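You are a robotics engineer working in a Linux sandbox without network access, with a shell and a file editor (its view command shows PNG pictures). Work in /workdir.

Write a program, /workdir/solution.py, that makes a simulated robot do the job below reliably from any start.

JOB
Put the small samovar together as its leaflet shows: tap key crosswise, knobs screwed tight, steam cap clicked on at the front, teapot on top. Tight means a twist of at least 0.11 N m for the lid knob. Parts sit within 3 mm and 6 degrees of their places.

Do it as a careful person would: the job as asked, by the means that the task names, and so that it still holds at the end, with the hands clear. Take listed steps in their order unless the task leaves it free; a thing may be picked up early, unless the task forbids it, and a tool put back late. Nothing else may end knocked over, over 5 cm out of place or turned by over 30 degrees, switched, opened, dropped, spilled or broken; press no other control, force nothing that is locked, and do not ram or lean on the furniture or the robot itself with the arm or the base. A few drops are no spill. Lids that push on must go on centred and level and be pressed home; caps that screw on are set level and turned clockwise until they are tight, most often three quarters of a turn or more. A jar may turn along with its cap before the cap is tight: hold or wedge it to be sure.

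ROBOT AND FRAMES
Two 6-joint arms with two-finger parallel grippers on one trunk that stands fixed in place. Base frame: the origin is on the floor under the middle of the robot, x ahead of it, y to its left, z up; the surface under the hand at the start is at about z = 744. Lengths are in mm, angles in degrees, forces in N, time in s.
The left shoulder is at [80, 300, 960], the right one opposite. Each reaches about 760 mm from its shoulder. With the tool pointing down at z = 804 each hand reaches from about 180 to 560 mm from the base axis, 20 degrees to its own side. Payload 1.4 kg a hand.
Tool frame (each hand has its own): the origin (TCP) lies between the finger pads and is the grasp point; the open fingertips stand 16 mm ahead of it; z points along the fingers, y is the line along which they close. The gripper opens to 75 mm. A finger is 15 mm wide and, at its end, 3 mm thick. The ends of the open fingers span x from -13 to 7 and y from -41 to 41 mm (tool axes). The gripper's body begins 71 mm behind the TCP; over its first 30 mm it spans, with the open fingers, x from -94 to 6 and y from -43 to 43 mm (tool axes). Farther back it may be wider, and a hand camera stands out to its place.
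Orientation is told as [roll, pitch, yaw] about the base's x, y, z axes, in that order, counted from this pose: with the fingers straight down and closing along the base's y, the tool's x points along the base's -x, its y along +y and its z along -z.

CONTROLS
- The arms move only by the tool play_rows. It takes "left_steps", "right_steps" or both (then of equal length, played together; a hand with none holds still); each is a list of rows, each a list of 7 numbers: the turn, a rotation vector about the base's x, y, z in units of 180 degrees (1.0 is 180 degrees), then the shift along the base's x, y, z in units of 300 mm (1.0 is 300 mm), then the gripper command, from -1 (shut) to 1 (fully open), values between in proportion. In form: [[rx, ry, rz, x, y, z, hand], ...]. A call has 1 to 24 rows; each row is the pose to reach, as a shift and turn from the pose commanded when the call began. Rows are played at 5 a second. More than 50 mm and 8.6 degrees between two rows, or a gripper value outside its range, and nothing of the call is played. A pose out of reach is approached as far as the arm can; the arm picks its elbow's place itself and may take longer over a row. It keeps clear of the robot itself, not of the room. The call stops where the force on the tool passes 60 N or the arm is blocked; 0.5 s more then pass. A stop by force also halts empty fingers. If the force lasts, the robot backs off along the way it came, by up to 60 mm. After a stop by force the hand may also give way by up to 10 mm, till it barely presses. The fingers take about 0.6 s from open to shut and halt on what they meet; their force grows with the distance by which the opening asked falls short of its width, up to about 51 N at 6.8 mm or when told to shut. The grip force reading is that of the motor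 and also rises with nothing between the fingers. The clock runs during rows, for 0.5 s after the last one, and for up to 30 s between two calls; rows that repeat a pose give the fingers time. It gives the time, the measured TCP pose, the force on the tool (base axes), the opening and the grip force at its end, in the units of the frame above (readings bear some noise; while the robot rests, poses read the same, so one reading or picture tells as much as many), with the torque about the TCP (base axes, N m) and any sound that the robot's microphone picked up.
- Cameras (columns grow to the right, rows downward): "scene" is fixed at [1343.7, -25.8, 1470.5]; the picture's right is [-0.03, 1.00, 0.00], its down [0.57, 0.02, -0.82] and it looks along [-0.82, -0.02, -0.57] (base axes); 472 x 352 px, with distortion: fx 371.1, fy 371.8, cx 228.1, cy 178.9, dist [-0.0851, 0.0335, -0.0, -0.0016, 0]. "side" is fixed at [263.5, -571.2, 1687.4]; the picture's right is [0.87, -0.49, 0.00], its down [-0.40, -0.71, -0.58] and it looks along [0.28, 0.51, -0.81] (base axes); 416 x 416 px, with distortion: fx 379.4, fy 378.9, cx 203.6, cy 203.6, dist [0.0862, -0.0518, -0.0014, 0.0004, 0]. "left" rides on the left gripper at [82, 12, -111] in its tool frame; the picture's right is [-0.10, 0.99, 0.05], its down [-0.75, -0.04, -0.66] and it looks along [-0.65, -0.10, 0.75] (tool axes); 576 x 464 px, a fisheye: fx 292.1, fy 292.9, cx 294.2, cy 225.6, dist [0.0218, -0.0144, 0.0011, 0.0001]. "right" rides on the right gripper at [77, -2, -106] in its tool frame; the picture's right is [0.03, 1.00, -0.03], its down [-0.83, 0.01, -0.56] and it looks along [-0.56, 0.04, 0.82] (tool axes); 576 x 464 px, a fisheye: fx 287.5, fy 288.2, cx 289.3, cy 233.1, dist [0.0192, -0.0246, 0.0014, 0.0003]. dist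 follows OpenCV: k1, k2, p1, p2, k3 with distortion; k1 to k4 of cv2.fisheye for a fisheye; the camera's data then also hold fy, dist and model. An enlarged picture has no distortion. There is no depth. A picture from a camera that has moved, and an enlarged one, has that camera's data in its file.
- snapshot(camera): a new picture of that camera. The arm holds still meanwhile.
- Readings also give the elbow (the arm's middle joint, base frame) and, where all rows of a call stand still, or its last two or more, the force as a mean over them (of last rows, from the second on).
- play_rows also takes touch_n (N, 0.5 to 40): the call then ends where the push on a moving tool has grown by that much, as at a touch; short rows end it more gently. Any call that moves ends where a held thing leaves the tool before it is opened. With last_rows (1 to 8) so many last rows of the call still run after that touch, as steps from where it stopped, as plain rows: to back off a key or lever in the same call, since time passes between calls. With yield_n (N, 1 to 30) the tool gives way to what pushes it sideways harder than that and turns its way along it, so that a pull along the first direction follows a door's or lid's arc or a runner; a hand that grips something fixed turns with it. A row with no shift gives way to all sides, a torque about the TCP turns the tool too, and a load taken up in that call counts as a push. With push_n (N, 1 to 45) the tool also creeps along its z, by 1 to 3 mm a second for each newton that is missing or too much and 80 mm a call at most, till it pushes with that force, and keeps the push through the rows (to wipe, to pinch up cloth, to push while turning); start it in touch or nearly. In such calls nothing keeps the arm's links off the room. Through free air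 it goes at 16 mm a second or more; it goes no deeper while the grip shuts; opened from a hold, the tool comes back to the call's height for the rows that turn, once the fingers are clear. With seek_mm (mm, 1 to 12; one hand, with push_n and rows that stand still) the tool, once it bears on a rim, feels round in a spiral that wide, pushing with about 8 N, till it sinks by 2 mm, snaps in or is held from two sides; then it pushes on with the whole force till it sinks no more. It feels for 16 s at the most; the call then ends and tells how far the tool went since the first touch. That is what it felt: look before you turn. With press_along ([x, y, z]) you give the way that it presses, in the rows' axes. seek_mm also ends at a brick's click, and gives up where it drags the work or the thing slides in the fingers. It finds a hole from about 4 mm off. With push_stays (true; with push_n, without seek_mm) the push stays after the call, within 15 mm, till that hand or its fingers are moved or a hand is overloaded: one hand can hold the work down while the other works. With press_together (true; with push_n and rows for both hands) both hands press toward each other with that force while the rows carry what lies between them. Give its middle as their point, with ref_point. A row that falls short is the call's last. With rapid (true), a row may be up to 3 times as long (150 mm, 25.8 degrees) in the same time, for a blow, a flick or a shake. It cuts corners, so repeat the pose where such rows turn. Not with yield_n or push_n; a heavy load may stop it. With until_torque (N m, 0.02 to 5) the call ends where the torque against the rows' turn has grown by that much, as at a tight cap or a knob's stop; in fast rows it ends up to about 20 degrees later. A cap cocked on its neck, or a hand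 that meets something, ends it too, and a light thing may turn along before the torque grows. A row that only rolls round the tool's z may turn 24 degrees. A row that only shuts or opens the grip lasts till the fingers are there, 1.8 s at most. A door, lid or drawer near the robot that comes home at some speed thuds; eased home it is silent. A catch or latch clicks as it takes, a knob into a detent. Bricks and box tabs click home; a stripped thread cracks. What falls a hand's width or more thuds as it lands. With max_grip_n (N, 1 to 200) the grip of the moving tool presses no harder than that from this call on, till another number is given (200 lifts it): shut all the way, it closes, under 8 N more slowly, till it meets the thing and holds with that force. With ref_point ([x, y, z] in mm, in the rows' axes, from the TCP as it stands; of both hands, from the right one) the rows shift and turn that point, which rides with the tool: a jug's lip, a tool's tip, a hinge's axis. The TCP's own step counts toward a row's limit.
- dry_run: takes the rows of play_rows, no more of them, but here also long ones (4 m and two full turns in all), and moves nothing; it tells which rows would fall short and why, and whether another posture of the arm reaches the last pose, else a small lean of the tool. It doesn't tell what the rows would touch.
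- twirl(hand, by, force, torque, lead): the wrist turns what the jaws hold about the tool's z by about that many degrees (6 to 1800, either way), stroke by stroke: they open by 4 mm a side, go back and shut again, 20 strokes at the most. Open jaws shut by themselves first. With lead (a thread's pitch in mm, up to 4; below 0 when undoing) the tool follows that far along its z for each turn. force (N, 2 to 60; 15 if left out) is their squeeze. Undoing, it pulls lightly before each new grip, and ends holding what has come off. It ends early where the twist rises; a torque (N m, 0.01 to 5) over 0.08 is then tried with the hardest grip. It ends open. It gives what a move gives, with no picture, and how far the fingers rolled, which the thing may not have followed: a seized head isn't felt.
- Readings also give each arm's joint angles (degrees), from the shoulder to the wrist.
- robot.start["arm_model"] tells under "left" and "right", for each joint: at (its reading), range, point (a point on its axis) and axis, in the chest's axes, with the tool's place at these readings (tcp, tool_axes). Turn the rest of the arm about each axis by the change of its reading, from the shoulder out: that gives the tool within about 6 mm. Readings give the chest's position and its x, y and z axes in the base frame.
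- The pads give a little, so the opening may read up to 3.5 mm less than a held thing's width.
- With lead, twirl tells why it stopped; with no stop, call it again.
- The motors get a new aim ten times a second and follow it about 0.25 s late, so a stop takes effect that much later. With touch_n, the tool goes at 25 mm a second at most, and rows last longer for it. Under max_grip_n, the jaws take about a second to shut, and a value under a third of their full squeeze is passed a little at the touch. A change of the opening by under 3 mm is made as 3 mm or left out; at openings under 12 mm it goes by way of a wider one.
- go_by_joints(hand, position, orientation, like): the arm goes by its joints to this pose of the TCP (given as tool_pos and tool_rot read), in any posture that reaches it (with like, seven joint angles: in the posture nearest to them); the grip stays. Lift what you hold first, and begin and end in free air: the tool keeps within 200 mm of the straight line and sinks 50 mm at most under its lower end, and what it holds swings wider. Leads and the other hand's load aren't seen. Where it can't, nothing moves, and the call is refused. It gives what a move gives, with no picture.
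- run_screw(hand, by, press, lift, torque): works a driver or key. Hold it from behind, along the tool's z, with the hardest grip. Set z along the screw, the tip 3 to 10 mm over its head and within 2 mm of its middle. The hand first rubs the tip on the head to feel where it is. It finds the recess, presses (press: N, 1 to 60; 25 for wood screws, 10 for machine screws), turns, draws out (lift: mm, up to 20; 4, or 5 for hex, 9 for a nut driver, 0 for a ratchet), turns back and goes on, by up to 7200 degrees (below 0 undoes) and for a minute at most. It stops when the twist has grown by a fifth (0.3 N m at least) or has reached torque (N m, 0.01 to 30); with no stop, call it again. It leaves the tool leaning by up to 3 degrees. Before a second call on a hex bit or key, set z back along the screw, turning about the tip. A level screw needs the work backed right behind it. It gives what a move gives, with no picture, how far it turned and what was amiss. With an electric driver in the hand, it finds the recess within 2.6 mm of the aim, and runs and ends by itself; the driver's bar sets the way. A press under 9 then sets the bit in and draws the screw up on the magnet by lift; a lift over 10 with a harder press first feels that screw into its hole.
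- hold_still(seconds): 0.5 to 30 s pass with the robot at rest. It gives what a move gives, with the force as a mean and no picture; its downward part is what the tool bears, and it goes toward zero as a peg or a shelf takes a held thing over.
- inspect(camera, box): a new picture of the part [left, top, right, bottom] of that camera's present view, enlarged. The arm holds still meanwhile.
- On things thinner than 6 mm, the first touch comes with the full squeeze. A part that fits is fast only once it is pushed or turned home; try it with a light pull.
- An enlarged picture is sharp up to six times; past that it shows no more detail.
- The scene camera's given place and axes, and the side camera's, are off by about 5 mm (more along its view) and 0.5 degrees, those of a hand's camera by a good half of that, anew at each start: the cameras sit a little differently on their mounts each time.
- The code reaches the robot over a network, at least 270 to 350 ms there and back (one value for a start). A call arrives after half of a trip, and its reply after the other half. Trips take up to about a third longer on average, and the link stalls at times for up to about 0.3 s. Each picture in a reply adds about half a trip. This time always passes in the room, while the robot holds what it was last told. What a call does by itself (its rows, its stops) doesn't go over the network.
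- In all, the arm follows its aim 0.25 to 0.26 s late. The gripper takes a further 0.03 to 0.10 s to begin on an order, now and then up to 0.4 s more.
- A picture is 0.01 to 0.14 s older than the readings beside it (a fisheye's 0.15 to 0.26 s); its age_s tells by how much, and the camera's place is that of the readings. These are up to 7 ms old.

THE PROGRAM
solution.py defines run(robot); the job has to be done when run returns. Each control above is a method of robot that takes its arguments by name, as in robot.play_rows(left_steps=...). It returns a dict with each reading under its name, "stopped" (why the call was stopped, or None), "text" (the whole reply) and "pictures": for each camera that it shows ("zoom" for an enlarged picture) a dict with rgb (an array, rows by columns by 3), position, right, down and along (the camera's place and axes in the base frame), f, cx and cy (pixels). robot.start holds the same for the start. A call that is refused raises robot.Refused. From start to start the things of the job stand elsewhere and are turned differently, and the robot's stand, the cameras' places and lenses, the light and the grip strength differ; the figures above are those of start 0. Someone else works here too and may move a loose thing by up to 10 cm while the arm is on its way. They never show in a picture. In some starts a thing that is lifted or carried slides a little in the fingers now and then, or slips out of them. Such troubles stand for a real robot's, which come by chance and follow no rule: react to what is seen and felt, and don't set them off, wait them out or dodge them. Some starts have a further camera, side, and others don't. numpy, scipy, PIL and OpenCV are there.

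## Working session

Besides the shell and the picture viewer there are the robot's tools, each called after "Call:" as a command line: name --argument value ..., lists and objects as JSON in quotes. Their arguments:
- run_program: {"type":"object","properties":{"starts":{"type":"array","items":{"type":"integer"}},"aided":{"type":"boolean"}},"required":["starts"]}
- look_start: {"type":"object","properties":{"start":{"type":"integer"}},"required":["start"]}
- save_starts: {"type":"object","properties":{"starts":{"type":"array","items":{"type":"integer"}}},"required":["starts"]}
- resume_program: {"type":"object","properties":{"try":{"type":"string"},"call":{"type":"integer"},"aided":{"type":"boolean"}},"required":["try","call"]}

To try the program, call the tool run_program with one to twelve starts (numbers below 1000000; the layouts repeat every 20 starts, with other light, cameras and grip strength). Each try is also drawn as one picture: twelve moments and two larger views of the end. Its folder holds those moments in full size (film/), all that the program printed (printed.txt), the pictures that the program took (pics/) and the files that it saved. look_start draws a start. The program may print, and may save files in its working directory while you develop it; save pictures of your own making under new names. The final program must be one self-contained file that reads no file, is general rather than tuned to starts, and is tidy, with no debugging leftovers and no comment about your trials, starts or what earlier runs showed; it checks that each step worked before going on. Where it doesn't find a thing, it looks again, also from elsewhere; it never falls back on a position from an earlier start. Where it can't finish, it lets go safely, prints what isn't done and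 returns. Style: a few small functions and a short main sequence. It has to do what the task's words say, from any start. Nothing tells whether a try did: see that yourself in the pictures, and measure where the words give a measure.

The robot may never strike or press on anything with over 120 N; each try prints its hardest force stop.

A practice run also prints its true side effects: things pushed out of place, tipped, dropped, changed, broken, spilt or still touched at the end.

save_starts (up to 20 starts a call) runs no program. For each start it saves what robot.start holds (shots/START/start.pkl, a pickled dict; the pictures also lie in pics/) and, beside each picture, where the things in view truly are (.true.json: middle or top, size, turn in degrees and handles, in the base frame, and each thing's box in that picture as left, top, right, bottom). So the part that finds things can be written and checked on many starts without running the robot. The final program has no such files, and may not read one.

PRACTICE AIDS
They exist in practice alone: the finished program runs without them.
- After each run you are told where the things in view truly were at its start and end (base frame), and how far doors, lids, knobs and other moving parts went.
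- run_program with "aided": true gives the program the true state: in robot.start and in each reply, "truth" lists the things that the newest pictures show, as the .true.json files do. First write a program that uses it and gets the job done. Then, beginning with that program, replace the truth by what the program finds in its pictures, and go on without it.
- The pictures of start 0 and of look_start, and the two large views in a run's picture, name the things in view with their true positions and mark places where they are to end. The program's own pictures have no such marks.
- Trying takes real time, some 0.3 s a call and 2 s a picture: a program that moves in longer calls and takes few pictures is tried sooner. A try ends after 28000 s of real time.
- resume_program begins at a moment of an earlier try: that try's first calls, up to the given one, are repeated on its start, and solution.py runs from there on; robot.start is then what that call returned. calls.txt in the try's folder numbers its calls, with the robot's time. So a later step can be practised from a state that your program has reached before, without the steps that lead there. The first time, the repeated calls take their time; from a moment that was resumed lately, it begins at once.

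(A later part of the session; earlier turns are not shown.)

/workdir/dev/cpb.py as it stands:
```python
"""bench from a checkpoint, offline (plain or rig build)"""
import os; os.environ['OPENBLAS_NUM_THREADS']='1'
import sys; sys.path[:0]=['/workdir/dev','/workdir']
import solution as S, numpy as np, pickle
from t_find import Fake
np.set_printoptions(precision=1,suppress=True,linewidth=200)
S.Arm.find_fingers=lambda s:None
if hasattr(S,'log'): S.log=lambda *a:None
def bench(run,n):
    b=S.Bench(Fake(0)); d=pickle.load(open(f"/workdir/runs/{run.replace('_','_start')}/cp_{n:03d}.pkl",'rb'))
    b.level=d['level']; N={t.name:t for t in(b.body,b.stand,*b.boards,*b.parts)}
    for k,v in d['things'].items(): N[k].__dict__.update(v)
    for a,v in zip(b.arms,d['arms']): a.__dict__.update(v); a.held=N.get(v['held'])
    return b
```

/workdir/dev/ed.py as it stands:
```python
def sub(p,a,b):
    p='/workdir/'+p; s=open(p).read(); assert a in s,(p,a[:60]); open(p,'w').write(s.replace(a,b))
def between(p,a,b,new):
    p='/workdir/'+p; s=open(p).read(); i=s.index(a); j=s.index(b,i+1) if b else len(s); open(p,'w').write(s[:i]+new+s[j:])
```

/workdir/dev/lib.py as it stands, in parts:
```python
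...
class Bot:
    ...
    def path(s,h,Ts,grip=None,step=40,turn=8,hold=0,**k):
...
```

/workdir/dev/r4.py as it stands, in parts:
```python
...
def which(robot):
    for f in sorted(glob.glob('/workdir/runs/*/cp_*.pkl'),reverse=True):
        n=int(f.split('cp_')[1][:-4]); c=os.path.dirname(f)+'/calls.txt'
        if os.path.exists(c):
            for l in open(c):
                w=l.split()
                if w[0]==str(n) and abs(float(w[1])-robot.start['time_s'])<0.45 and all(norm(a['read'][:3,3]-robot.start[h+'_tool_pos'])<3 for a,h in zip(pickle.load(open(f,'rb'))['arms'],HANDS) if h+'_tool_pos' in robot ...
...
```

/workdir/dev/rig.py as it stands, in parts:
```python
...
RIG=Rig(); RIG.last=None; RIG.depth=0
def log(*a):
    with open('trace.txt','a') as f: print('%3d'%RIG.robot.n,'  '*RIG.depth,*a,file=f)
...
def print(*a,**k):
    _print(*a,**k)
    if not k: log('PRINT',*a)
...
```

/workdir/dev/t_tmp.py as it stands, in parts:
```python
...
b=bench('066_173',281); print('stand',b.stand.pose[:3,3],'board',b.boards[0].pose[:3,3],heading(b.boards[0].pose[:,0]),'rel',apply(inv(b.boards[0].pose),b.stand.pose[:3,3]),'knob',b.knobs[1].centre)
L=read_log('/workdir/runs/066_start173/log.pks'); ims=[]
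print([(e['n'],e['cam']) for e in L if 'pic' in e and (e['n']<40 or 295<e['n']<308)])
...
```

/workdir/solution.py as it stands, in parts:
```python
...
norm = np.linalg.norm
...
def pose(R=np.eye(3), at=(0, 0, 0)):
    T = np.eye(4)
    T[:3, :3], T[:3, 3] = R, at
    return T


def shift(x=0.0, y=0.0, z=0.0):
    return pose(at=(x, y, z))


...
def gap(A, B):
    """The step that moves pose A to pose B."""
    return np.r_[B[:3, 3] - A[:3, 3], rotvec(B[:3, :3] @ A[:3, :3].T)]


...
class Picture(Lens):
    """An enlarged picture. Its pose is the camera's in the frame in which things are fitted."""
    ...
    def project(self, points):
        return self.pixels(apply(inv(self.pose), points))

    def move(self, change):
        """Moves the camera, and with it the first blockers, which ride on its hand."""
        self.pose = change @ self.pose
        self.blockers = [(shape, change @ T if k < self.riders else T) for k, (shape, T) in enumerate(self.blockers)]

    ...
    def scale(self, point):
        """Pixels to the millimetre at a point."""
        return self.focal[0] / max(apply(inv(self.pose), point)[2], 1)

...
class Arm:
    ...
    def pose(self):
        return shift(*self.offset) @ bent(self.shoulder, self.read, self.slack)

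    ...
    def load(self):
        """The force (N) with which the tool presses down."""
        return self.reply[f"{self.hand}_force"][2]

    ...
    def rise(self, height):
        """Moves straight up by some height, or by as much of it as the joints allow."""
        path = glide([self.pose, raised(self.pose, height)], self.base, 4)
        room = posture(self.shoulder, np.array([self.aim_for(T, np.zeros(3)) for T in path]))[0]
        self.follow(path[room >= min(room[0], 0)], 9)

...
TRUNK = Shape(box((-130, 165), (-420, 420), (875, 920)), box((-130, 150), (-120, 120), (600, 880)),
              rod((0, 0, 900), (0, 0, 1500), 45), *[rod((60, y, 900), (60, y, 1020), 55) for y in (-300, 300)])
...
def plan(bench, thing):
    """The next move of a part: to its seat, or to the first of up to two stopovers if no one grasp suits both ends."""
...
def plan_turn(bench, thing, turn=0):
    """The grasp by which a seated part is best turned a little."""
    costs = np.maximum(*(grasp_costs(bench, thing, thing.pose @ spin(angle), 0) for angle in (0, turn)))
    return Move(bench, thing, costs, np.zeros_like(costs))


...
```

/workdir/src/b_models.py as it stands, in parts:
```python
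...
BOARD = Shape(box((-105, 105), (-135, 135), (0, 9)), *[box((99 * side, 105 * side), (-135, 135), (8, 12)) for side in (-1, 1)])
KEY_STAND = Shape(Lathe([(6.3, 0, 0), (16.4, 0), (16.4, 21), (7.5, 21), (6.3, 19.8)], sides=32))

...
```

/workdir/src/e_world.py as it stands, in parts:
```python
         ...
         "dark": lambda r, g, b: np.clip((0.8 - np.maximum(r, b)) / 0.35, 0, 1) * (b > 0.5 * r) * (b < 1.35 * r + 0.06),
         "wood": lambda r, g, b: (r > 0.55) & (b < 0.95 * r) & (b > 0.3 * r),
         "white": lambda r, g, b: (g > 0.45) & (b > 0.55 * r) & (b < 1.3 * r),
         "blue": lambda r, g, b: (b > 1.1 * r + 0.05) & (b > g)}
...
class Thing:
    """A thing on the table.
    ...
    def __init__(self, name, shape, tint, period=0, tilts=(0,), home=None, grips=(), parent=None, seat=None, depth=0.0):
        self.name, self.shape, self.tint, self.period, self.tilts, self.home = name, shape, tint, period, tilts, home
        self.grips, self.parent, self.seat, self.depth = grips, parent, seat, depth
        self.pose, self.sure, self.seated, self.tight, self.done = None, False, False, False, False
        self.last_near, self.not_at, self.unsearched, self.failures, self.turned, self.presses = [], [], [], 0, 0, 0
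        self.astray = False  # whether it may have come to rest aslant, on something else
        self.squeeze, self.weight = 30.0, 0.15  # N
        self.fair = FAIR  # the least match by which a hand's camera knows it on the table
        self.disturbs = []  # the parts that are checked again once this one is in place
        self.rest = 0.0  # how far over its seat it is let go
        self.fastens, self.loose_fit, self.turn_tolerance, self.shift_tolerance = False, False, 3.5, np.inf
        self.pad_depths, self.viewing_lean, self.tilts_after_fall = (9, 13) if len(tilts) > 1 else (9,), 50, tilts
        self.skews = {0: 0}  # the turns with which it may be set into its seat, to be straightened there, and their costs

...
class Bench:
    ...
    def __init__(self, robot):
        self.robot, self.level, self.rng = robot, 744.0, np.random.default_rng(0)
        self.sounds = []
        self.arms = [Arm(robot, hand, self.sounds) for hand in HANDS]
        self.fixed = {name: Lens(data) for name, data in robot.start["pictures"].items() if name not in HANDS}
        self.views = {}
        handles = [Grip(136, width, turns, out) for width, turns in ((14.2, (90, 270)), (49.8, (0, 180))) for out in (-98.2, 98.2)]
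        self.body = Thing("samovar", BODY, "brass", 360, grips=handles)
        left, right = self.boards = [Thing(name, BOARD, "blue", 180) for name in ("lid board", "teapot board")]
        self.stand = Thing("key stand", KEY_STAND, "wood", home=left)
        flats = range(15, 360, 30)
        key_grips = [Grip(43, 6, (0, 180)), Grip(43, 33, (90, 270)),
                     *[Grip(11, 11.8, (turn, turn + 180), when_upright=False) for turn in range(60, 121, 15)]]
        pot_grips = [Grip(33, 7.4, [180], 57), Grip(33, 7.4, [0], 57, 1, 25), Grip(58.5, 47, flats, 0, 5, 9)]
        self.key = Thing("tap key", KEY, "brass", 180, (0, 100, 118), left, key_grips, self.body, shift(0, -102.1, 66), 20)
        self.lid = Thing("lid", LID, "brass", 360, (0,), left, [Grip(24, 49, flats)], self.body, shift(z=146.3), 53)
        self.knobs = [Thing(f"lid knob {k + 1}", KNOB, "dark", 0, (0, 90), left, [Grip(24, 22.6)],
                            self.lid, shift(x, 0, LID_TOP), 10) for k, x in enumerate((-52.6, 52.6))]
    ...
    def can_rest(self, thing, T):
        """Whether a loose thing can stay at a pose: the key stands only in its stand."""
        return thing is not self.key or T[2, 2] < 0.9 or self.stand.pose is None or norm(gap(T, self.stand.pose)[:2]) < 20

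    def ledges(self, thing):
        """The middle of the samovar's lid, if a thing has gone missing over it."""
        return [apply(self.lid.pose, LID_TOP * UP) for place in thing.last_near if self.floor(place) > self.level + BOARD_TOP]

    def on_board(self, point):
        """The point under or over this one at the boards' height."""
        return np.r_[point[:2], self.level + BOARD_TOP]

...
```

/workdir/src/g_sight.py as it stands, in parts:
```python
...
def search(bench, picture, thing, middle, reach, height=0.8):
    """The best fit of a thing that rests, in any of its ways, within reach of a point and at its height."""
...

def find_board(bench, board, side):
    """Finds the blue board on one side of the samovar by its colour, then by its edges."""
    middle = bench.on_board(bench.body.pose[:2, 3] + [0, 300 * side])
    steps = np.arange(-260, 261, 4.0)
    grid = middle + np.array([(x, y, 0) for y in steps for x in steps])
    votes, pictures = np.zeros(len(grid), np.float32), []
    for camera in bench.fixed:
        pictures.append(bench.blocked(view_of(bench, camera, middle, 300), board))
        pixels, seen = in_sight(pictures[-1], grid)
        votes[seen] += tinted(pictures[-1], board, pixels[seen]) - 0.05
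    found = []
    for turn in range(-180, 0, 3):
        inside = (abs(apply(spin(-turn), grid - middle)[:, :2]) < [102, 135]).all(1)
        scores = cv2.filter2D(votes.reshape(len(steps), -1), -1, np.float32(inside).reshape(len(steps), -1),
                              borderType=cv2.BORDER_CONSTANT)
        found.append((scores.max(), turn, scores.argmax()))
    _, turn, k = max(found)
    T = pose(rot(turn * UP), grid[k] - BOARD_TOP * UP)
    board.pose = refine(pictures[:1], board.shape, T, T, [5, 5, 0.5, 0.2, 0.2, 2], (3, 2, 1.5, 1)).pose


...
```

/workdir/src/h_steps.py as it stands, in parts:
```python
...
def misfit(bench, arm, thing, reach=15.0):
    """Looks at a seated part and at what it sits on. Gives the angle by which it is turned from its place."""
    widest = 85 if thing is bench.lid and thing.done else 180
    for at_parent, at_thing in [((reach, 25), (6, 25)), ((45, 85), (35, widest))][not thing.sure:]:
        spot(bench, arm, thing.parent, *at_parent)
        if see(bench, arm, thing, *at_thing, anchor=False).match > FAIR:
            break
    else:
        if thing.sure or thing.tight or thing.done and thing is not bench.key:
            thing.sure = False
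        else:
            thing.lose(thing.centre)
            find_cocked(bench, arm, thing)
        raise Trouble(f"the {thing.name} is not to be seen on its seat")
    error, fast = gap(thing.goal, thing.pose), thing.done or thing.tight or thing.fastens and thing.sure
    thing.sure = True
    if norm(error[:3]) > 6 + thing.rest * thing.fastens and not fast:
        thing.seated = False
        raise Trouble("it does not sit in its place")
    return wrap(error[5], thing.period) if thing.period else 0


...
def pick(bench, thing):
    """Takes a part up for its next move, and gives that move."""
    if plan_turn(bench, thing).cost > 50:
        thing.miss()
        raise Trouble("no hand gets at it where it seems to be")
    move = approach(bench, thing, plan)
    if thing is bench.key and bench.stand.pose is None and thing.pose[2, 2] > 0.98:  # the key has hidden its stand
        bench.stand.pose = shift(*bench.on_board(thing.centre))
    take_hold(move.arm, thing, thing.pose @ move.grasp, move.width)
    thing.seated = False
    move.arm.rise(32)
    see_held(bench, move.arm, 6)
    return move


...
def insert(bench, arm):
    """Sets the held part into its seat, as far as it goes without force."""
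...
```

```bash
cd /workdir; python - <<'E'
import sys; sys.path.insert(0,'dev')
from ed import *
sub('src/b_models.py','[(6.3, 0, 0), (16.4, 0), (16.4, 21), (7.5, 21), (6.3, 19.8)], sides=32))','[(6.3, 8, 0), (16.4, 8, 0), (16.4, 30), (7.5, 30), (6.3, 28.8)], (55, -85, 0), sides=32))  # on its board')
sub('src/e_world.py','Thing("key stand", KEY_STAND, "wood", home=left)','Thing("key stand", KEY_STAND, "brass")')
sub('src/e_world.py','''         "wood": lambda r, g, b: (r > 0.55) & (b < 0.95 * r) & (b > 0.3 * r),
''','')
sub('src/h_steps.py','''    if thing is bench.key and bench.stand.pose is None and thing.pose[2, 2] > 0.98:  # the key has hidden its stand
        bench.stand.pose = shift(*bench.on_board(thing.centre))
''','')
sub('src/h_steps.py','''    thing.seated = False
    move.arm.rise(32)
''','''    thing.seated, thing.taken_from = False, thing.pose
    move.arm.rise(32)
''')
sub('src/e_world.py','''        self.squeeze, self.weight = 30.0''','''        self.taken_from = None  # the pose from which it was last picked up
        self.squeeze, self.weight = 30.0''')
between('src/e_world.py','''        """Whether a loose thing can stay at a pose''','''
    def ledges''','''        """Whether a loose thing can have come to rest at a pose: a key that falls does not land on its foot."""
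        fallen = thing is self.key and thing.astray and thing.taken_from is not None
        return not fallen or T[2, 2] < 0.9 or norm(gap(T, thing.taken_from)[:2]) < 20
''')
sub('src/g_sight.py','''        find_board(bench, board, side)
''','''        find_board(bench, board, side)
    bench.stand.pose = bench.key.home.pose
''')
E
tools/build.sh dev/rig.py dev/r1.py
cat > dev/t_stand.py <<'E'
from cpb import *
from solution import *
import glob,time
RIG.robot=type('R',(),dict(n=0,truth=None))
for run in sys.argv[1:]:
    d='/workdir/runs/'+run.replace('_','_start'); n=int(sorted(glob.glob(d+'/cp_*.pkl'))[0][-7:-4]); b=bench(run,n)
    L=[]; f=open(d+'/log.pks','rb')
    while not L or L[-1].get('n',0)<n: L.append(pickle.load(f))
    place=b.on_board(b.boards[0].centre); out=[]
    for stand in (None,b.boards[0].pose):
        b.stand.pose=stand; fits=[]
        for cam in ('scene','side'):
            ps=[Picture({**e['pic'],'rgb':cv2.imdecode(e['pic']['rgb'],1)}) for e in L if e['call']=='inspect' and e['cam']==cam]
            if not ps: continue
            p=min(ps,key=lambda p:norm(p.project(place)/p.size-.5)-.02*p.scale(place)); p.blockers=[(TRUNK,np.eye(4))]
            fits.append(search(b,p,b.key,place,175))
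        out.append(' '.join('%.2f/%d'%(f.match,norm(gap(f.pose,b.key.pose)[:2])*(f.match>0)) for f in fits)+' plan '+' '.join('%.0f'%plan(b,t).cost if t is b.key else '%.0f'%plan_turn(b,t).cost if t.pose is not None else '-' for t in (b.key,*b.knobs)))
    print(run,*out,sep=' | ',flush=True)
E
cd dev; (timeout 400 python t_stand.py 066_156 066_157 066_158 066_159 066_160 066_161 066_162 066_163 066_164 066_166 066_173 066_174 > /tmp/a.txt 2>&1 &  timeout 400 python t_stand.py 057_124 057_125 057_130 057_132 057_136 057_137 057_138 057_139 057_140 057_141 057_142 057_143 > /tmp/b.txt 2>&1; wait); cat /tmp/a.txt /tmp/b.txt; cd ..; grep -B12 "PRINT steam cap: the left arm" runs/066_start161/trace.txt | cut -c1-170;  grep -B6 "PRINT teapot lid: the left arm" runs/066_start166/trace.txt | cut -c1-220; grep -B5 -A1 "PRINT lid knob 2: no grasp" runs/066_start157/trace.txt | cut -c1-170
```

```text
066_156 | 0.42/0 0.42/9 plan 0 0 0 | 0.42/0 0.42/9 plan 0 0 0
066_157 | 0.31/1 0.41/6 plan 0 0 0 | 0.31/1 0.41/6 plan 0 0 0
066_158 | 0.32/189 0.37/8 plan 1 0 0 | 0.32/189 0.36/8 plan 1 0 0
066_159 | 0.40/0 0.39/10 plan 0 5 0 | 0.40/0 0.39/10 plan 0 5 0
066_160 | 0.47/0 0.31/8 plan 0 4 5 | 0.47/0 0.21/44 plan 0 4 5
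066_161 | 0.36/19 0.22/31 plan 29 4 5 | 0.36/19 0.18/231 plan 29 4 5
066_162 | 0.37/0 0.45/7 plan 0 0 0 | 0.41/0 0.46/7 plan 0 0 0
066_163 | 0.34/5 0.37/0 plan 0 0 1 | 0.34/5 0.37/0 plan 0 0 1
066_164 | 0.35/232 0.44/4 plan 1 5 4 | 0.35/232 0.47/4 plan 1 5 4
066_166 | 0.35/0 0.35/19 plan 0 0 3 | 0.35/0 0.35/19 plan 0 0 3
066_173 | 0.30/3 0.33/20 plan 0 2 5 | 0.30/3 0.33/20 plan 0 2 5
066_174 | 0.42/0 0.31/17 plan 0 0 0 | 0.44/0 0.35/17 plan 0 0 0
057_124 | 0.34/181 0.34/14 plan 1 4 4 | 0.34/181 0.34/14 plan 1 4 4
057_125 | 0.39/0 0.36/12 plan 0 0 0 | 0.39/0 0.36/12 plan 0 0 0
057_130 | 0.02/258 0.38/12 plan 0 4 5 | 0.02/258 0.40/12 plan 0 4 5
057_132 | 0.43/0 0.41/7 plan 1 0 3 | 0.43/0 0.41/7 plan 1 0 3
057_136 | 0.36/0 0.29/11 plan 0 0 0 | 0.36/0 0.29/11 plan 0 0 0
057_137 | 0.45/0 0.30/12 plan 0 0 0 | 0.45/0 0.30/12 plan 0 0 0
057_138 | 0.29/154 0.42/17 plan 1 0 0 | 0.29/154 0.44/17 plan 1 0 0
057_139 | 0.40/2 0.41/3 plan 0 4 0 | 0.40/2 0.41/3 plan 0 4 0
057_140 | 0.40/0 0.34/8 plan 0 4 5 | 0.40/0 0.34/8 plan 0 4 5
057_141 | 0.23/274 0.41/11 plan 30 5 3 | 0.39/1 0.41/11 plan 30 5 3
057_142 | 0.33/0 0.24/355 plan 0 0 0 | 0.35/0 0.24/355 plan 0 0 0
057_143 | 0.35/1 0.40/7 plan 0 0 1 | 0.35/1 0.40/7 plan 0 0 1
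685    play l 1 [0.0 0.0 0.0 0.0 0.0 0.0] {'max_grip_n': 200.0} g0 -> open 17.8 F [-1.0 0.2 -0.1] Mz 0.01
686    play l 7 [-10.8 5.1 -20.2 2.0 3.3 -0.3]  g0 -> open 17.8 F [2.8 -1.4 5.7] Mz 0.05
687    play l 7 [-11.2 6.2 -17.0 2.0 3.4 -0.1]  g0 -> open 17.8 F [1.7 -1.3 7.5] Mz -0.02
688    play l 7 [-11.7 6.6 -15.9 2.0 3.4 -0.1]  g0 -> open 17.8 F [-2.0 1.7 9.1] Mz 0.01
689    play l 7 [-12.2 6.9 -14.8 2.0 3.4 -0.0]  g0 -> open 17.8 F [3.1 -2.0 15.9] Mz 0.03
690    play l 6 [-12.6 7.2 -13.7 2.0 3.4 -0.0]  g0 -> open 17.8 F [2.8 -1.8 17.1] Mz 0.01
691    play l 6 [-12.9 7.5 -12.5 2.0 3.4 -0.0]  g0 -> open 17.8 F [-1.0 2.3 18.7] Mz 0.03
692    play l 6 [-13.2 7.7 -11.4 2.0 3.4 -0.0]  g0 -> open 17.8 F [4.3 -2.1 24.6] Mz 0.03
693    play l 6 [-13.4 7.8 -10.2 2.0 3.4 -0.0]  g0 -> open 17.8 F [2.4 -2.8 26.3] Mz 0.06
694    play l 6 [-13.5 8.0 -9.1 2.1 3.4 0.0]  g0 -> open 17.8 F [5.0 -3.0 29.6] Mz -0.06
695    play l 6 [-13.6 8.0 -7.9 2.1 3.4 0.0]  g0 -> open 17.8 F [0.1 0.9 30.5] Mz -0.01
696    TROUBLE the left arm has stopped short: stopped in row 6 (left hand): the arm was blocked; the commanded pose is now the measured one stopped in row 6 (left hand):
696  PRINT steam cap: the left arm has stopped short: stopped in row 6 (left hand): the arm was blocked; the commanded pose is now the measured one
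752      play l 16 [2.3 -4.3 -0.5 2.4 0.2 0.8]  g0 -> open 7.2 F [-1.2 0.5 0.2] Mz -0.03
758      settle l x6 left [-1.9 2.1 -3.6 0.7 0.4 -0.0] sag [0.1 -0.1 1.0] False
759      play l 2 [-0.4 0.4 -3.1 0.2 0.5 -0.1]  g0 -> open 7.2 F [-4.5 3.0 -0.1] Mz 0.04
760      play l 1 [0.0 0.0 0.0 0.0 0.0 0.0]  g21 -> open 21.1 F [0.3 -1.0 1.4] Mz 0.00
761      play l 5 [5.4 1.7 18.6 -0.8 -0.6 -0.3]  g21 -> open 21.1 F [-6.5 5.7 -3.3] Mz -0.02
762      TROUBLE the left arm does not reach its aim None
762  PRINT teapot lid: the left arm does not reach its aim
466    play r 1 [0.0 0.0 0.0 0.0 0.0 0.0]  g63 -> open 63.2 F [-2.0 0.8 0.6] Mz 0.04
467      see r samovar 0.46/359 off [9.9 2.6 -2.0] slack [0.2 2.2 -0.4 -2.5] err[0.4 4.5 4.4] yaw0 tilt0/0
468      see r lid 0.57/294 off [9.8 2.8 -1.8] slack [0.2 2.2 -0.3 -2.5] err[0.1 2.3 -0.4] yaw1 tilt0/0
468    MISFIT lid [1.1 0.1 -0.2 -23.8] true 401 -92 907 y-73 t0 / 376 -115 846 y-49 t0 / 376 -115 846 y-49 t0
468      plan_turn lid left lean -130 w 49.0 cost inf 
468  PRINT lid knob 2: no grasp of the lid is in reach
469    play r 22 [-171.9 -499.8 79.8 -8.6 42.4 -150.1]  g63 -> open 63.2 F [-2.1 4.1 -3.2] Mz 0.05
```

```bash
cd /workdir && cat tools/build.sh && tools/build.sh && wc solution.py && md5sum solution.py && grep -nE "open\(|pickle|truth|trace" solution.py; diff /tmp/solution_064.py solution.py
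```

```text
#!/bin/bash
cd /workdir
cat src/[a-z]_*.py "$@" > solution.py
python -c "import solution"
  2180  14230 108580 solution.py
76ea8c46e3a9d1cdc15f3e163154e9a0  solution.py
324c324
< KEY_STAND = Shape(Lathe([(6.3, 8, 0), (16.4, 8, 0), (16.4, 30), (7.5, 30), (6.3, 28.8)], sides=32))
---
> KEY_STAND = Shape(Lathe([(6.3, 8, 0), (16.4, 8, 0), (16.4, 30), (7.5, 30), (6.3, 28.8)], (55, -85, 0), sides=32))  # on its board
923a924
>         self.taken_from = None  # the pose from which it was last picked up
950c951
<         self.pose = None
---
>         self.pose, self.tilts = None, self.tilts_after_fall
1005,1006c1006,1008
<         for thing, tilts in ((self.lid, (13, 26)), (self.crown, (15, 68, 180)), (self.pot, (15, 63, 90, 125, 180))):
<             thing.tilts_after_fall = (0, *tilts)
---
>         for thing, tilts in [(self.lid, (13, 26)), (self.cap, (142, 180)), (self.crown, (15, 68, 180)), (self.pot, (15, 63, 90, 125, 180)),
>                              *[(part, (180,)) for part in (*self.knobs, self.pot_lid)]]:
>             thing.tilts_after_fall += tilts
1063,1064c1065,1067
<         """Whether a loose thing can stay at a pose: the key stands only in its stand."""
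<         return thing is not self.key or T[2, 2] < 0.9 or self.stand.pose is None or norm(gap(T, self.stand.pose)[:2]) < 20
---
>         """Whether a loose thing can have come to rest at a pose: a key that falls does not land on its foot."""
>         fallen = thing is self.key and thing.astray and thing.taken_from is not None
>         return not fallen or T[2, 2] < 0.9 or norm(gap(T, thing.taken_from)[:2]) < 20
1468c1471
<         period = 360 if tilt else 0 if shape.marks else thing.period
---
>         period = 360 if tilt % 180 else 0 if shape.marks else thing.period
1635a1639
>     bench.stand.pose = bench.key.home.pose
1700,1701c1704,1709
<     """Shuts the fingers on a thing, at a tool pose close by. Gives the thing's pose in the tool's frame."""
<     if not arm.settle(tool, 1.0):
---
>     """Shuts the fingers on a thing, at a tool pose close by. Gives the thing's pose in the tool's frame.
> 
>     Close over a board the last of the way is not corrected, so that fingers which touch the board do not press on.
>     """
>     low = not thing.seated and apply(tool, FINGERTIP)[2] < apply(thing.pose, thing.shape.corners)[:, 2].min() + 10
>     if not arm.settle(raised(tool, 4 * low), 1.0):
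1702a1711,1712
>     if low:
>         arm.creep(tool)
1839,1840d1848
<     if thing is bench.key and bench.stand.pose is None and thing.pose[2, 2] > 0.98:
<         bench.stand.pose = shift(*thing.pose[:2, 3], bench.level)
1842c1850
<     thing.seated = False
---
>     thing.seated, thing.taken_from = False, thing.pose
```

```bash
cd /workdir && md5sum solution.py && cp solution.py /tmp/solution_067.py && rm -rf /tmp/src_067 && cp -r src /tmp/src_067 && ls; ls runs 2>/dev/null | tail -5; python -m pyflakes solution.py 2>&1 | head; tail -60 solution.py
```

```text
76ea8c46e3a9d1cdc15f3e163154e9a0  solution.py
dev
pics
runs
shots
solution.py
src
start0
tools
066_start163
066_start164
066_start166
066_start173
066_start174
python3.13: No module named pyflakes


def withdraw(bench, arm):
    """Frees a hand from what it is at, and takes it out of the way. A part that is deep in its seat stays there."""
    if arm.held and not arm.held.seated and norm(gap(arm.pose @ arm.hold, arm.held.goal)[:3]) < 0.3 * arm.held.depth:
        arm.held.pose, arm.held.seated = arm.pose @ arm.hold, True
    for attempt in range(5):
        with contextlib.suppress(Trouble, bench.robot.Refused):
            if not parked(arm):
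                back_out(bench, arm, upward=attempt % 2)
                park(bench, arm)
            arm.find_aim()
            if parked(arm):
                return


def recover(bench, thing, trouble):
    """After any trouble with a part the hands withdraw, and everything is looked for anew."""
    print(f"{thing.name}: {trouble}")
    thing.failures += 1
    if thing.failures > 9:
        raise trouble
    for arm in sorted(bench.arms, key=lambda arm: len(arm.claim)):
        withdraw(bench, arm)
    survey(bench)


def assemble(bench):
    """Installs the parts in their order, and any that has come out of its place again."""
    too_far = False
    while thing := next((part for part in bench.parts if not part.done), None):
        try:
            if too_far:
                draw_closer(bench, 150)
            install(bench, thing)
            thing.done, too_far = True, False
        except (Trouble, bench.robot.Refused) as trouble:
            too_far = isinstance(trouble, OutOfReach)
            recover(bench, thing, trouble)


def finish(bench):
    """Puts back what a hand still holds, takes the hands clear and tells what is not done."""
    for arm in bench.arms:
        with contextlib.suppress(Trouble, bench.robot.Refused):
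            if arm.held and not arm.held.seated:
                set_down(bench, arm, stopovers(bench, arm.held))
        withdraw(bench, arm)
    missing = [thing.name for thing in bench.parts if not thing.done]
    print("Not done: " + ", ".join(missing) if missing else "The samovar is put together.")


def run(robot):
    bench = Bench(robot)
    try:
        take_stock(bench)
        assemble(bench)
    except (Trouble, robot.Refused) as trouble:
        print(f"Giving up: {trouble}")
    finish(bench)
```

Call:
run_program --starts '[180,181,182,183,184,185,186,187,193,194]'

```text
start 180: the program ran to its end; ended at 2377 s after 837 calls; force stops 0; side effects: none; picture: runs/067_start180/film.png
truly, at the start (base frame, mm): small samovar middle [527.0, -11.0, 843.0], turned -101.0 degrees; tap key middle [468.0, 226.0, 781.0], turned -64.0 degrees; small samovar lid middle [633.0, 226.0, 769.0], turned 46.0 degrees; samovar crown middle [596.0, -220.0, 772.0], turned 166.0 degrees; spotted teapot middle [445.0, -308.0, 783.0], turned 128.0 degrees; spotted teapot lid middle [536.0, -271.0, 768.0], turned 12.0 degrees; lid knob middle [537.0, 381.0, 764.0], turned 166.0 degrees; lid knob middle [503.0, 326.0, 764.0], turned 84.0 degrees; steam cap middle [367.0, -210.0, 762.0], turned 10.0 degrees; teapot board middle [466.0, -268.0, 750.0], turned -94.0 degrees; orange t-shirt middle [518.0, -563.0, 775.0], its own corners (two of the hem, then the upper outer ends) [[512.0, -642.0, 745.0], [514.0, -569.0, 745.0], [623.0, -529.0, 745.0], [434.0, -606.0, 745.0]], the middle of its top edge [553.0, -483.0, 749.0], 21% lying open
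truly, at the end (base frame, mm): small samovar middle [526.0, -1.0, 843.0], turned -106.0 degrees; tap key middle [459.0, 18.0, 838.0], turned -107.0 degrees; small samovar lid middle [557.0, -9.0, 905.0], turned -109.0 degrees; samovar crown middle [556.0, -9.0, 940.0], turned -168.0 degrees; spotted teapot middle [556.0, -11.0, 982.0], turned -109.0 degrees; spotted teapot lid middle [557.0, -12.0, 1020.0], turned 42.0 degrees; lid knob middle [539.0, -60.0, 920.0], turned 161.0 degrees; lid knob middle [574.0, 41.0, 920.0], turned 149.0 degrees; steam cap middle [511.0, 6.0, 912.0], turned 32.0 degrees; orange t-shirt middle [518.0, -563.0, 775.0], its own corners (two of the hem, then the upper outer ends) [[512.0, -642.0, 745.0], [514.0, -569.0, 745.0], [623.0, -529.0, 745.0], [434.0, -606.0, 745.0]], the middle of its top edge [553.0, -483.0, 749.0], 21% lying open
The samovar is put together.

start 181: the program ran to its end; ended at 2158 s after 803 calls; force stops 0; side effects: none; picture: runs/067_start181/film.png
truly, at the start (base frame, mm): small samovar middle [479.0, 29.0, 839.0], turned 84.0 degrees; tap key middle [386.0, 167.0, 755.0], turned 29.0 degrees; small samovar lid middle [517.0, 345.0, 764.0], turned 98.0 degrees; samovar crown middle [589.0, -146.0, 767.0], turned -173.0 degrees; spotted teapot middle [533.0, -260.0, 778.0], turned -140.0 degrees; spotted teapot lid middle [429.0, -231.0, 763.0], turned 178.0 degrees; lid knob middle [295.0, 301.0, 759.0], turned 114.0 degrees; lid knob middle [315.0, 277.0, 759.0], turned 37.0 degrees; steam cap middle [443.0, -164.0, 757.0], turned -134.0 degrees; teapot board middle [539.0, -211.0, 745.0], turned -80.0 degrees; samovar lid board middle [405.0, 286.0, 754.0], turned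 -69.0 degrees; orange t-shirt middle [674.0, -487.0, 771.0], its own corners (two of the hem, then the upper outer ends) [[698.0, -563.0, 740.0], [672.0, -495.0, 740.0], [758.0, -415.0, 740.0], [613.0, -559.0, 740.0]], the middle of its top edge [675.0, -401.0, 744.0], 21% lying open
truly, at the end (base frame, mm): small samovar middle [480.0, 32.0, 839.0], turned 88.0 degrees; tap key middle [549.0, 30.0, 834.0], turned -93.0 degrees; small samovar lid middle [446.0, 34.0, 900.0], turned 90.0 degrees; samovar crown middle [447.0, 34.0, 935.0], turned -151.0 degrees; spotted teapot middle [446.0, 35.0, 977.0], turned 89.0 degrees; spotted teapot lid middle [447.0, 36.0, 1015.0], turned -151.0 degrees; lid knob middle [446.0, 87.0, 916.0], turned 18.0 degrees; lid knob middle [446.0, -19.0, 916.0], turned 173.0 degrees; steam cap middle [494.0, 33.0, 908.0], turned 178.0 degrees
lid knob 1: the fingers have met something
The samovar is put together.

start 182: the program ran to its end; ended at 413 s after 200 calls; force stops 0; side effects: none; picture: runs/067_start182/film.png
truly, at the start (base frame, mm): small samovar middle [538.0, -183.0, 837.0], turned -94.0 degrees; tap key middle [432.0, 33.0, 776.0], turned -173.0 degrees; small samovar lid middle [601.0, 60.0, 762.0], turned 92.0 degrees; samovar crown middle [558.0, -480.0, 765.0], turned 6.0 degrees; spotted teapot middle [431.0, -441.0, 776.0], turned -127.0 degrees; spotted teapot lid middle [508.0, -549.0, 761.0], turned -64.0 degrees; lid knob middle [431.0, 145.0, 764.0], turned -124.0 degrees; lid knob middle [403.0, 108.0, 764.0], turned 156.0 degrees; steam cap middle [433.0, -336.0, 756.0], turned -106.0 degrees; teapot board middle [473.0, -452.0, 743.0], turned -129.0 degrees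; samovar lid board middle [524.0, 75.0, 752.0], turned -99.0 degrees; orange t-shirt middle [470.0, -739.0, 769.0], its own corners (two of the hem, then the upper outer ends) [[464.0, -818.0, 739.0], [465.0, -746.0, 739.0], [574.0, -703.0, 739.0], [387.0, -783.0, 739.0]], the middle of its top edge [504.0, -659.0, 742.0], 21% lying open
truly, at the end (base frame, mm): small samovar middle [538.0, -183.0, 837.0], turned -94.0 degrees; tap key middle [359.0, -101.0, 746.0], turned 67.0 degrees; small samovar lid middle [598.0, 58.0, 762.0], turned 92.0 degrees; samovar crown middle [558.0, -480.0, 765.0], turned 6.0 degrees; spotted teapot middle [431.0, -441.0, 776.0], turned -127.0 degrees; spotted teapot lid middle [508.0, -549.0, 761.0], turned -64.0 degrees; lid knob middle [426.0, 140.0, 764.0], turned -124.0 degrees; lid knob middle [399.0, 103.0, 764.0], turned 156.0 degrees; steam cap middle [433.0, -336.0, 756.0], turned -106.0 degrees; orange t-shirt middle [470.0, -739.0, 769.0], its own corners (two of the hem, then the upper outer ends) [[464.0, -818.0, 739.0], [465.0, -746.0, 739.0], [574.0, -703.0, 739.0], [387.0, -783.0, 739.0]], the middle of its top edge [504.0, -659.0, 742.0], 21% lying open
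tap key: it is not to be seen between the fingers
tap key: it is not to be seen between the fingers
tap key: it is not to be seen between the fingers
tap key: it is not to be seen between the fingers
tap key: it is not to be seen between the fingers
tap key: it is not to be seen between the fingers
tap key: it is not to be seen between the fingers
tap key: it is not to be seen between the fingers
tap key: it is not to be seen between the fingers
tap key: it is not to be seen between the fingers
Giving up: it is not to be seen between the fingers
Not done: tap key, lid, lid knob 1, lid knob 2, steam cap, crown, teapot, teapot lid

start 183: the program ran to its end; ended at 2476 s after 918 calls; force stops 0; side effects: none; picture: runs/067_start183/film.png
truly, at the start (base frame, mm): small samovar middle [460.0, 107.0, 837.0], turned -90.0 degrees; tap key middle [342.0, 247.0, 775.0], turned 42.0 degrees; small samovar lid middle [443.0, 376.0, 762.0], turned 47.0 degrees; samovar crown middle [597.0, -61.0, 765.0], turned -136.0 degrees; spotted teapot middle [470.0, -164.0, 776.0], turned -134.0 degrees; spotted teapot lid middle [567.0, -158.0, 761.0], turned -170.0 degrees; lid knob middle [254.0, 389.0, 758.0], turned -162.0 degrees; lid knob middle [323.0, 341.0, 764.0], turned -162.0 degrees; steam cap middle [387.0, -127.0, 756.0], turned -36.0 degrees; teapot board middle [490.0, -147.0, 743.0], turned -79.0 degrees; orange t-shirt middle [613.0, -417.0, 769.0], its own corners (two of the hem, then the upper outer ends) [[632.0, -494.0, 739.0], [610.0, -424.0, 739.0], [701.0, -351.0, 739.0], [547.0, -485.0, 739.0]], the middle of its top edge [620.0, -330.0, 742.0], 21% lying open; samovar lid board middle [395.0, 349.0, 752.0], turned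 -81.0 degrees
truly, at the end (base frame, mm): small samovar middle [463.0, 96.0, 837.0], turned -90.0 degrees; tap key middle [393.0, 96.0, 832.0], turned 90.0 degrees; small samovar lid middle [494.0, 96.0, 899.0], turned -89.0 degrees; samovar crown middle [495.0, 96.0, 934.0], turned -111.0 degrees; spotted teapot middle [495.0, 94.0, 975.0], turned -90.0 degrees; spotted teapot lid middle [493.0, 95.0, 1013.0], turned -147.0 degrees; lid knob middle [493.0, 149.0, 914.0], turned 150.0 degrees; lid knob middle [494.0, 43.0, 914.0], turned 143.0 degrees; steam cap middle [446.0, 95.0, 906.0], turned -17.0 degrees; samovar lid board middle [395.0, 349.0, 752.0], turned -80.0 degrees
lid knob 2: it does not lie still
The samovar is put together.

start 184: the program ran to its end; ended at 2148 s after 812 calls; force stops 0; side effects: none; picture: runs/067_start184/film.png
truly, at the start (base frame, mm): small samovar middle [412.0, -231.0, 832.0], turned -101.0 degrees; tap key middle [315.0, 17.0, 772.0], turned -110.0 degrees; small samovar lid middle [461.0, 8.0, 758.0], turned -74.0 degrees; samovar crown middle [395.0, -426.0, 761.0], turned -163.0 degrees; spotted teapot middle [237.0, -468.0, 772.0], turned -39.0 degrees; spotted teapot lid middle [337.0, -542.0, 757.0], turned -96.0 degrees; lid knob middle [341.0, 126.0, 753.0], turned -49.0 degrees; lid knob middle [308.0, 65.0, 753.0], turned 78.0 degrees; steam cap middle [193.0, -379.0, 751.0], turned -151.0 degrees; teapot board middle [272.0, -463.0, 739.0], turned -109.0 degrees; samovar lid board middle [412.0, 47.0, 748.0], turned -106.0 degrees; samovar leaflet middle [652.0, -494.0, 866.0], turned -112.0 degrees
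truly, at the end (base frame, mm): small samovar middle [428.0, -178.0, 832.0], turned -103.0 degrees; tap key middle [360.0, -162.0, 828.0], turned -103.0 degrees; small samovar lid middle [459.0, -186.0, 894.0], turned -102.0 degrees; samovar crown middle [458.0, -186.0, 929.0], turned -122.0 degrees; spotted teapot middle [457.0, -186.0, 971.0], turned -102.0 degrees; spotted teapot lid middle [457.0, -186.0, 1009.0], turned -37.0 degrees; lid knob middle [470.0, -134.0, 910.0], turned 22.0 degrees; lid knob middle [448.0, -237.0, 910.0], turned -99.0 degrees; steam cap middle [412.0, -176.0, 902.0], turned -28.0 degrees; orange t-shirt middle [274.0, -757.0, 765.0], its own corners (two of the hem, then the upper outer ends) [[258.0, -835.0, 734.0], [269.0, -763.0, 734.0], [382.0, -735.0, 734.0], [186.0, -790.0, 734.0]], the middle of its top edge [318.0, -682.0, 738.0], 21% lying open; teapot board middle [272.0, -463.0, 739.0], turned -109.0 degrees
lid knob 2: the fingers have met something
The samovar is put together.

start 185: the program ran to its end; ended at 2142 s after 832 calls; force stops 0; side effects: none; picture: runs/067_start185/film.png
truly, at the start (base frame, mm): small samovar middle [511.0, -179.0, 837.0], turned -110.0 degrees; tap key middle [424.0, 63.0, 775.0], turned 172.0 degrees; small samovar lid middle [613.0, 40.0, 762.0], turned 92.0 degrees; samovar crown middle [545.0, -407.0, 765.0], turned 28.0 degrees; spotted teapot middle [452.0, -474.0, 776.0], turned -153.0 degrees; spotted teapot lid middle [602.0, -491.0, 761.0], turned -68.0 degrees; lid knob middle [450.0, 208.0, 763.0], turned 65.0 degrees; lid knob middle [435.0, 175.0, 763.0], turned 28.0 degrees; steam cap middle [371.0, -385.0, 755.0], turned -57.0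 degrees; teapot board middle [480.0, -432.0, 743.0], turned -91.0 degrees; samovar lid board middle [531.0, 103.0, 752.0], turned -116.0 degrees
truly, at the end (base frame, mm): small samovar middle [507.0, -180.0, 837.0], turned -104.0 degrees; tap key middle [440.0, -163.0, 832.0], turned 74.0 degrees; small samovar lid middle [539.0, -187.0, 898.0], turned -104.0 degrees; samovar crown middle [538.0, -188.0, 933.0], turned 59.0 degrees; spotted teapot middle [538.0, -187.0, 975.0], turned -104.0 degrees; spotted teapot lid middle [538.0, -187.0, 1013.0], turned -38.0 degrees; lid knob middle [552.0, -136.0, 914.0], turned 23.0 degrees; lid knob middle [526.0, -239.0, 914.0], turned 8.0 degrees; steam cap middle [492.0, -176.0, 906.0], turned -23.0 degrees; orange t-shirt middle [510.0, -731.0, 769.0], its own corners (two of the hem, then the upper outer ends) [[505.0, -811.0, 738.0], [505.0, -738.0, 738.0], [613.0, -694.0, 738.0], [427.0, -777.0, 738.0]], the middle of its top edge [541.0, -651.0, 742.0], 21% lying open; teapot board middle [480.0, -432.0, 743.0], turned -91.0 degrees
The samovar is put together.

start 186: the program ran to its end; ended at 2168 s after 793 calls; force stops 1, the hardest at 60 N; side effects: none; picture: runs/067_start186/film.png
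truly, at the start (base frame, mm): small samovar middle [374.0, -15.0, 839.0], turned -76.0 degrees; tap key middle [267.0, 134.0, 768.0], turned -122.0 degrees; small samovar lid middle [431.0, 219.0, 764.0], turned -124.0 degrees; samovar crown middle [484.0, -321.0, 767.0], turned 33.0 degrees; spotted teapot middle [383.0, -265.0, 778.0], turned 28.0 degrees; spotted teapot lid middle [260.0, -286.0, 763.0], turned 178.0 degrees; lid knob middle [279.0, 307.0, 766.0], turned -146.0 degrees; lid knob middle [289.0, 241.0, 760.0], turned -81.0 degrees; steam cap middle [310.0, -227.0, 758.0], turned 56.0 degrees; teapot board middle [392.0, -264.0, 745.0], turned -89.0 degrees; samovar lid board middle [355.0, 246.0, 754.0], turned -94.0 degrees
truly, at the end (base frame, mm): small samovar middle [438.0, 36.0, 839.0], turned -131.0 degrees; tap key middle [386.0, 82.0, 834.0], turned -131.0 degrees; small samovar lid middle [463.0, 14.0, 900.0], turned -132.0 degrees; samovar crown middle [464.0, 14.0, 935.0], turned 75.0 degrees; spotted teapot middle [465.0, 13.0, 977.0], turned -132.0 degrees; spotted teapot lid middle [464.0, 13.0, 1015.0], turned -148.0 degrees; lid knob middle [428.0, -25.0, 916.0], turned 133.0 degrees; lid knob middle [499.0, 54.0, 916.0], turned 99.0 degrees; steam cap middle [427.0, 46.0, 908.0], turned 89.0 degrees; orange t-shirt middle [465.0, -557.0, 771.0], its own corners (two of the hem, then the upper outer ends) [[474.0, -636.0, 741.0], [461.0, -564.0, 740.0], [560.0, -502.0, 740.0], [391.0, -616.0, 740.0]], the middle of its top edge [482.0, -472.0, 744.0], 21% lying open
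lid knob 2: the right arm has stopped short: stopped in row 10 (right hand): the force on the tool passed its limit at 60 N (the readings are from after the stop); the commanded pose is now the measured one
lid knob 2: the samovar is not where it was
The samovar is put together.

start 187: the program ran to its end; ended at 1914 s after 698 calls; force stops 0; side effects: none; picture: runs/067_start187/film.png
truly, at the start (base frame, mm): small samovar middle [367.0, -39.0, 843.0], turned -79.0 degrees; tap key middle [324.0, 175.0, 781.0], turned 24.0 degrees; small samovar lid middle [478.0, 247.0, 768.0], turned -15.0 degrees; samovar crown middle [479.0, -227.0, 771.0], turned -111.0 degrees; spotted teapot middle [355.0, -268.0, 782.0], turned -103.0 degrees; spotted teapot lid middle [498.0, -299.0, 767.0], turned -90.0 degrees; lid knob middle [329.0, 312.0, 764.0], turned -44.0 degrees; lid knob middle [308.0, 262.0, 770.0], turned 151.0 degrees; steam cap middle [317.0, -190.0, 762.0], turned 83.0 degrees; teapot board middle [389.0, -263.0, 749.0], turned -89.0 degrees; samovar lid board middle [393.0, 258.0, 758.0], turned -89.0 degrees; orange t-shirt middle [453.0, -548.0, 775.0], its own corners (two of the hem, then the upper outer ends) [[460.0, -627.0, 745.0], [450.0, -556.0, 744.0], [551.0, -497.0, 744.0], [378.0, -605.0, 744.0]], the middle of its top edge [474.0, -464.0, 748.0], 21% lying open; samovar leaflet middle [728.0, -192.0, 876.0], turned -102.0 degrees
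truly, at the end (base frame, mm): small samovar middle [369.0, -37.0, 843.0], turned -78.0 degrees; tap key middle [301.0, -51.0, 838.0], turned -79.0 degrees; small samovar lid middle [401.0, -31.0, 904.0], turned -78.0 degrees; samovar crown middle [401.0, -31.0, 939.0], turned -77.0 degrees; spotted teapot middle [402.0, -31.0, 981.0], turned -78.0 degrees; spotted teapot lid middle [401.0, -32.0, 1019.0], turned -49.0 degrees; lid knob middle [390.0, 21.0, 920.0], turned 154.0 degrees; lid knob middle [412.0, -83.0, 920.0], turned 148.0 degrees; steam cap middle [354.0, -41.0, 912.0], turned 76.0 degrees; orange t-shirt middle [453.0, -548.0, 775.0], its own corners (two of the hem, then the upper outer ends) [[460.0, -627.0, 745.0], [450.0, -556.0, 744.0], [551.0, -497.0, 744.0], [378.0, -605.0, 744.0]], the middle of its top edge [474.0, -464.0, 748.0], 21% lying open
The samovar is put together.

start 193: the program ran to its end; ended at 1710 s after 650 calls; force stops 0; side effects: none; picture: runs/067_start193/film.png
truly, at the start (base frame, mm): small samovar middle [402.0, 95.0, 843.0], turned -97.0 degrees; tap key middle [300.0, 275.0, 781.0], turned 84.0 degrees; small samovar lid middle [496.0, 378.0, 768.0], turned 166.0 degrees; samovar crown middle [496.0, -115.0, 771.0], turned 99.0 degrees; spotted teapot middle [427.0, -165.0, 782.0], turned 143.0 degrees; spotted teapot lid middle [525.0, -187.0, 767.0], turned -113.0 degrees; lid knob middle [288.0, 442.0, 764.0], turned -172.0 degrees; lid knob middle [294.0, 359.0, 764.0], turned -154.0 degrees; steam cap middle [343.0, -96.0, 762.0], turned 175.0 degrees; teapot board middle [436.0, -153.0, 749.0], turned -82.0 degrees; orange t-shirt middle [522.0, -428.0, 775.0], its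 own corners (two of the hem, then the upper outer ends) [[535.0, -506.0, 745.0], [519.0, -435.0, 745.0], [615.0, -368.0, 744.0], [452.0, -491.0, 744.0]], the middle of its top edge [536.0, -342.0, 748.0], 21% lying open; samovar lid board middle [374.0, 373.0, 758.0], turned -79.0 degrees; samovar leaflet middle [755.0, -75.0, 876.0], turned -78.0 degrees
truly, at the end (base frame, mm): small samovar middle [404.0, 100.0, 843.0], turned -100.0 degrees; tap key middle [335.0, 112.0, 838.0], turned 84.0 degrees; small samovar lid middle [435.0, 94.0, 904.0], turned -100.0 degrees; samovar crown middle [435.0, 95.0, 939.0], turned 39.0 degrees; spotted teapot middle [434.0, 94.0, 981.0], turned -100.0 degrees; spotted teapot lid middle [434.0, 94.0, 1019.0], turned -80.0 degrees; lid knob middle [425.0, 42.0, 920.0], turned 145.0 degrees; lid knob middle [444.0, 147.0, 920.0], turned 173.0 degrees; steam cap middle [387.0, 103.0, 912.0], turned -139.0 degrees; samovar lid board middle [374.0, 373.0, 758.0], turned -79.0 degrees
The samovar is put together.

start 194: the program ran to its end; ended at 1998 s after 791 calls; force stops 0; side effects: none; picture: runs/067_start194/film.png
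truly, at the start (base frame, mm): small samovar middle [388.0, -85.0, 835.0], turned -98.0 degrees; tap key middle [297.0, 127.0, 774.0], turned 140.0 degrees; small samovar lid middle [453.0, 208.0, 761.0], turned -144.0 degrees; samovar crown middle [494.0, -296.0, 764.0], turned 6.0 degrees; spotted teapot middle [377.0, -339.0, 775.0], turned 174.0 degrees; spotted teapot lid middle [490.0, -439.0, 760.0], turned -6.0 degrees; lid knob middle [287.0, 247.0, 762.0], turned -36.0 degrees; lid knob middle [295.0, 173.0, 762.0], turned -72.0 degrees; steam cap middle [279.0, -309.0, 754.0], turned 153.0 degrees; samovar lid board middle [376.0, 189.0, 751.0], turned -85.0 degrees; teapot board middle [373.0, -370.0, 742.0], turned -85.0 degrees
truly, at the end (base frame, mm): small samovar middle [349.0, -38.0, 835.0], turned -92.0 degrees; tap key middle [280.0, -35.0, 830.0], turned 90.0 degrees; small samovar lid middle [380.0, -39.0, 897.0], turned -91.0 degrees; samovar crown middle [380.0, -40.0, 932.0], turned 46.0 degrees; spotted teapot middle [381.0, -39.0, 974.0], turned -91.0 degrees; spotted teapot lid middle [379.0, -40.0, 1012.0], turned 50.0 degrees; lid knob middle [379.0, -92.0, 912.0], turned -70.0 degrees; lid knob middle [381.0, 14.0, 912.0], turned -94.0 degrees; steam cap middle [332.0, -38.0, 904.0], turned -155.0 degrees; orange t-shirt middle [439.0, -641.0, 767.0], its own corners (two of the hem, then the upper outer ends) [[443.0, -720.0, 737.0], [435.0, -647.0, 737.0], [539.0, -593.0, 737.0], [362.0, -694.0, 737.0]], the middle of its top edge [463.0, -557.0, 741.0], 21% lying open; teapot board middle [373.0, -370.0, 742.0], turned -85.0 degrees
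steam cap: it has not clicked on
steam cap: it has not clicked on
The samovar is put together.
```

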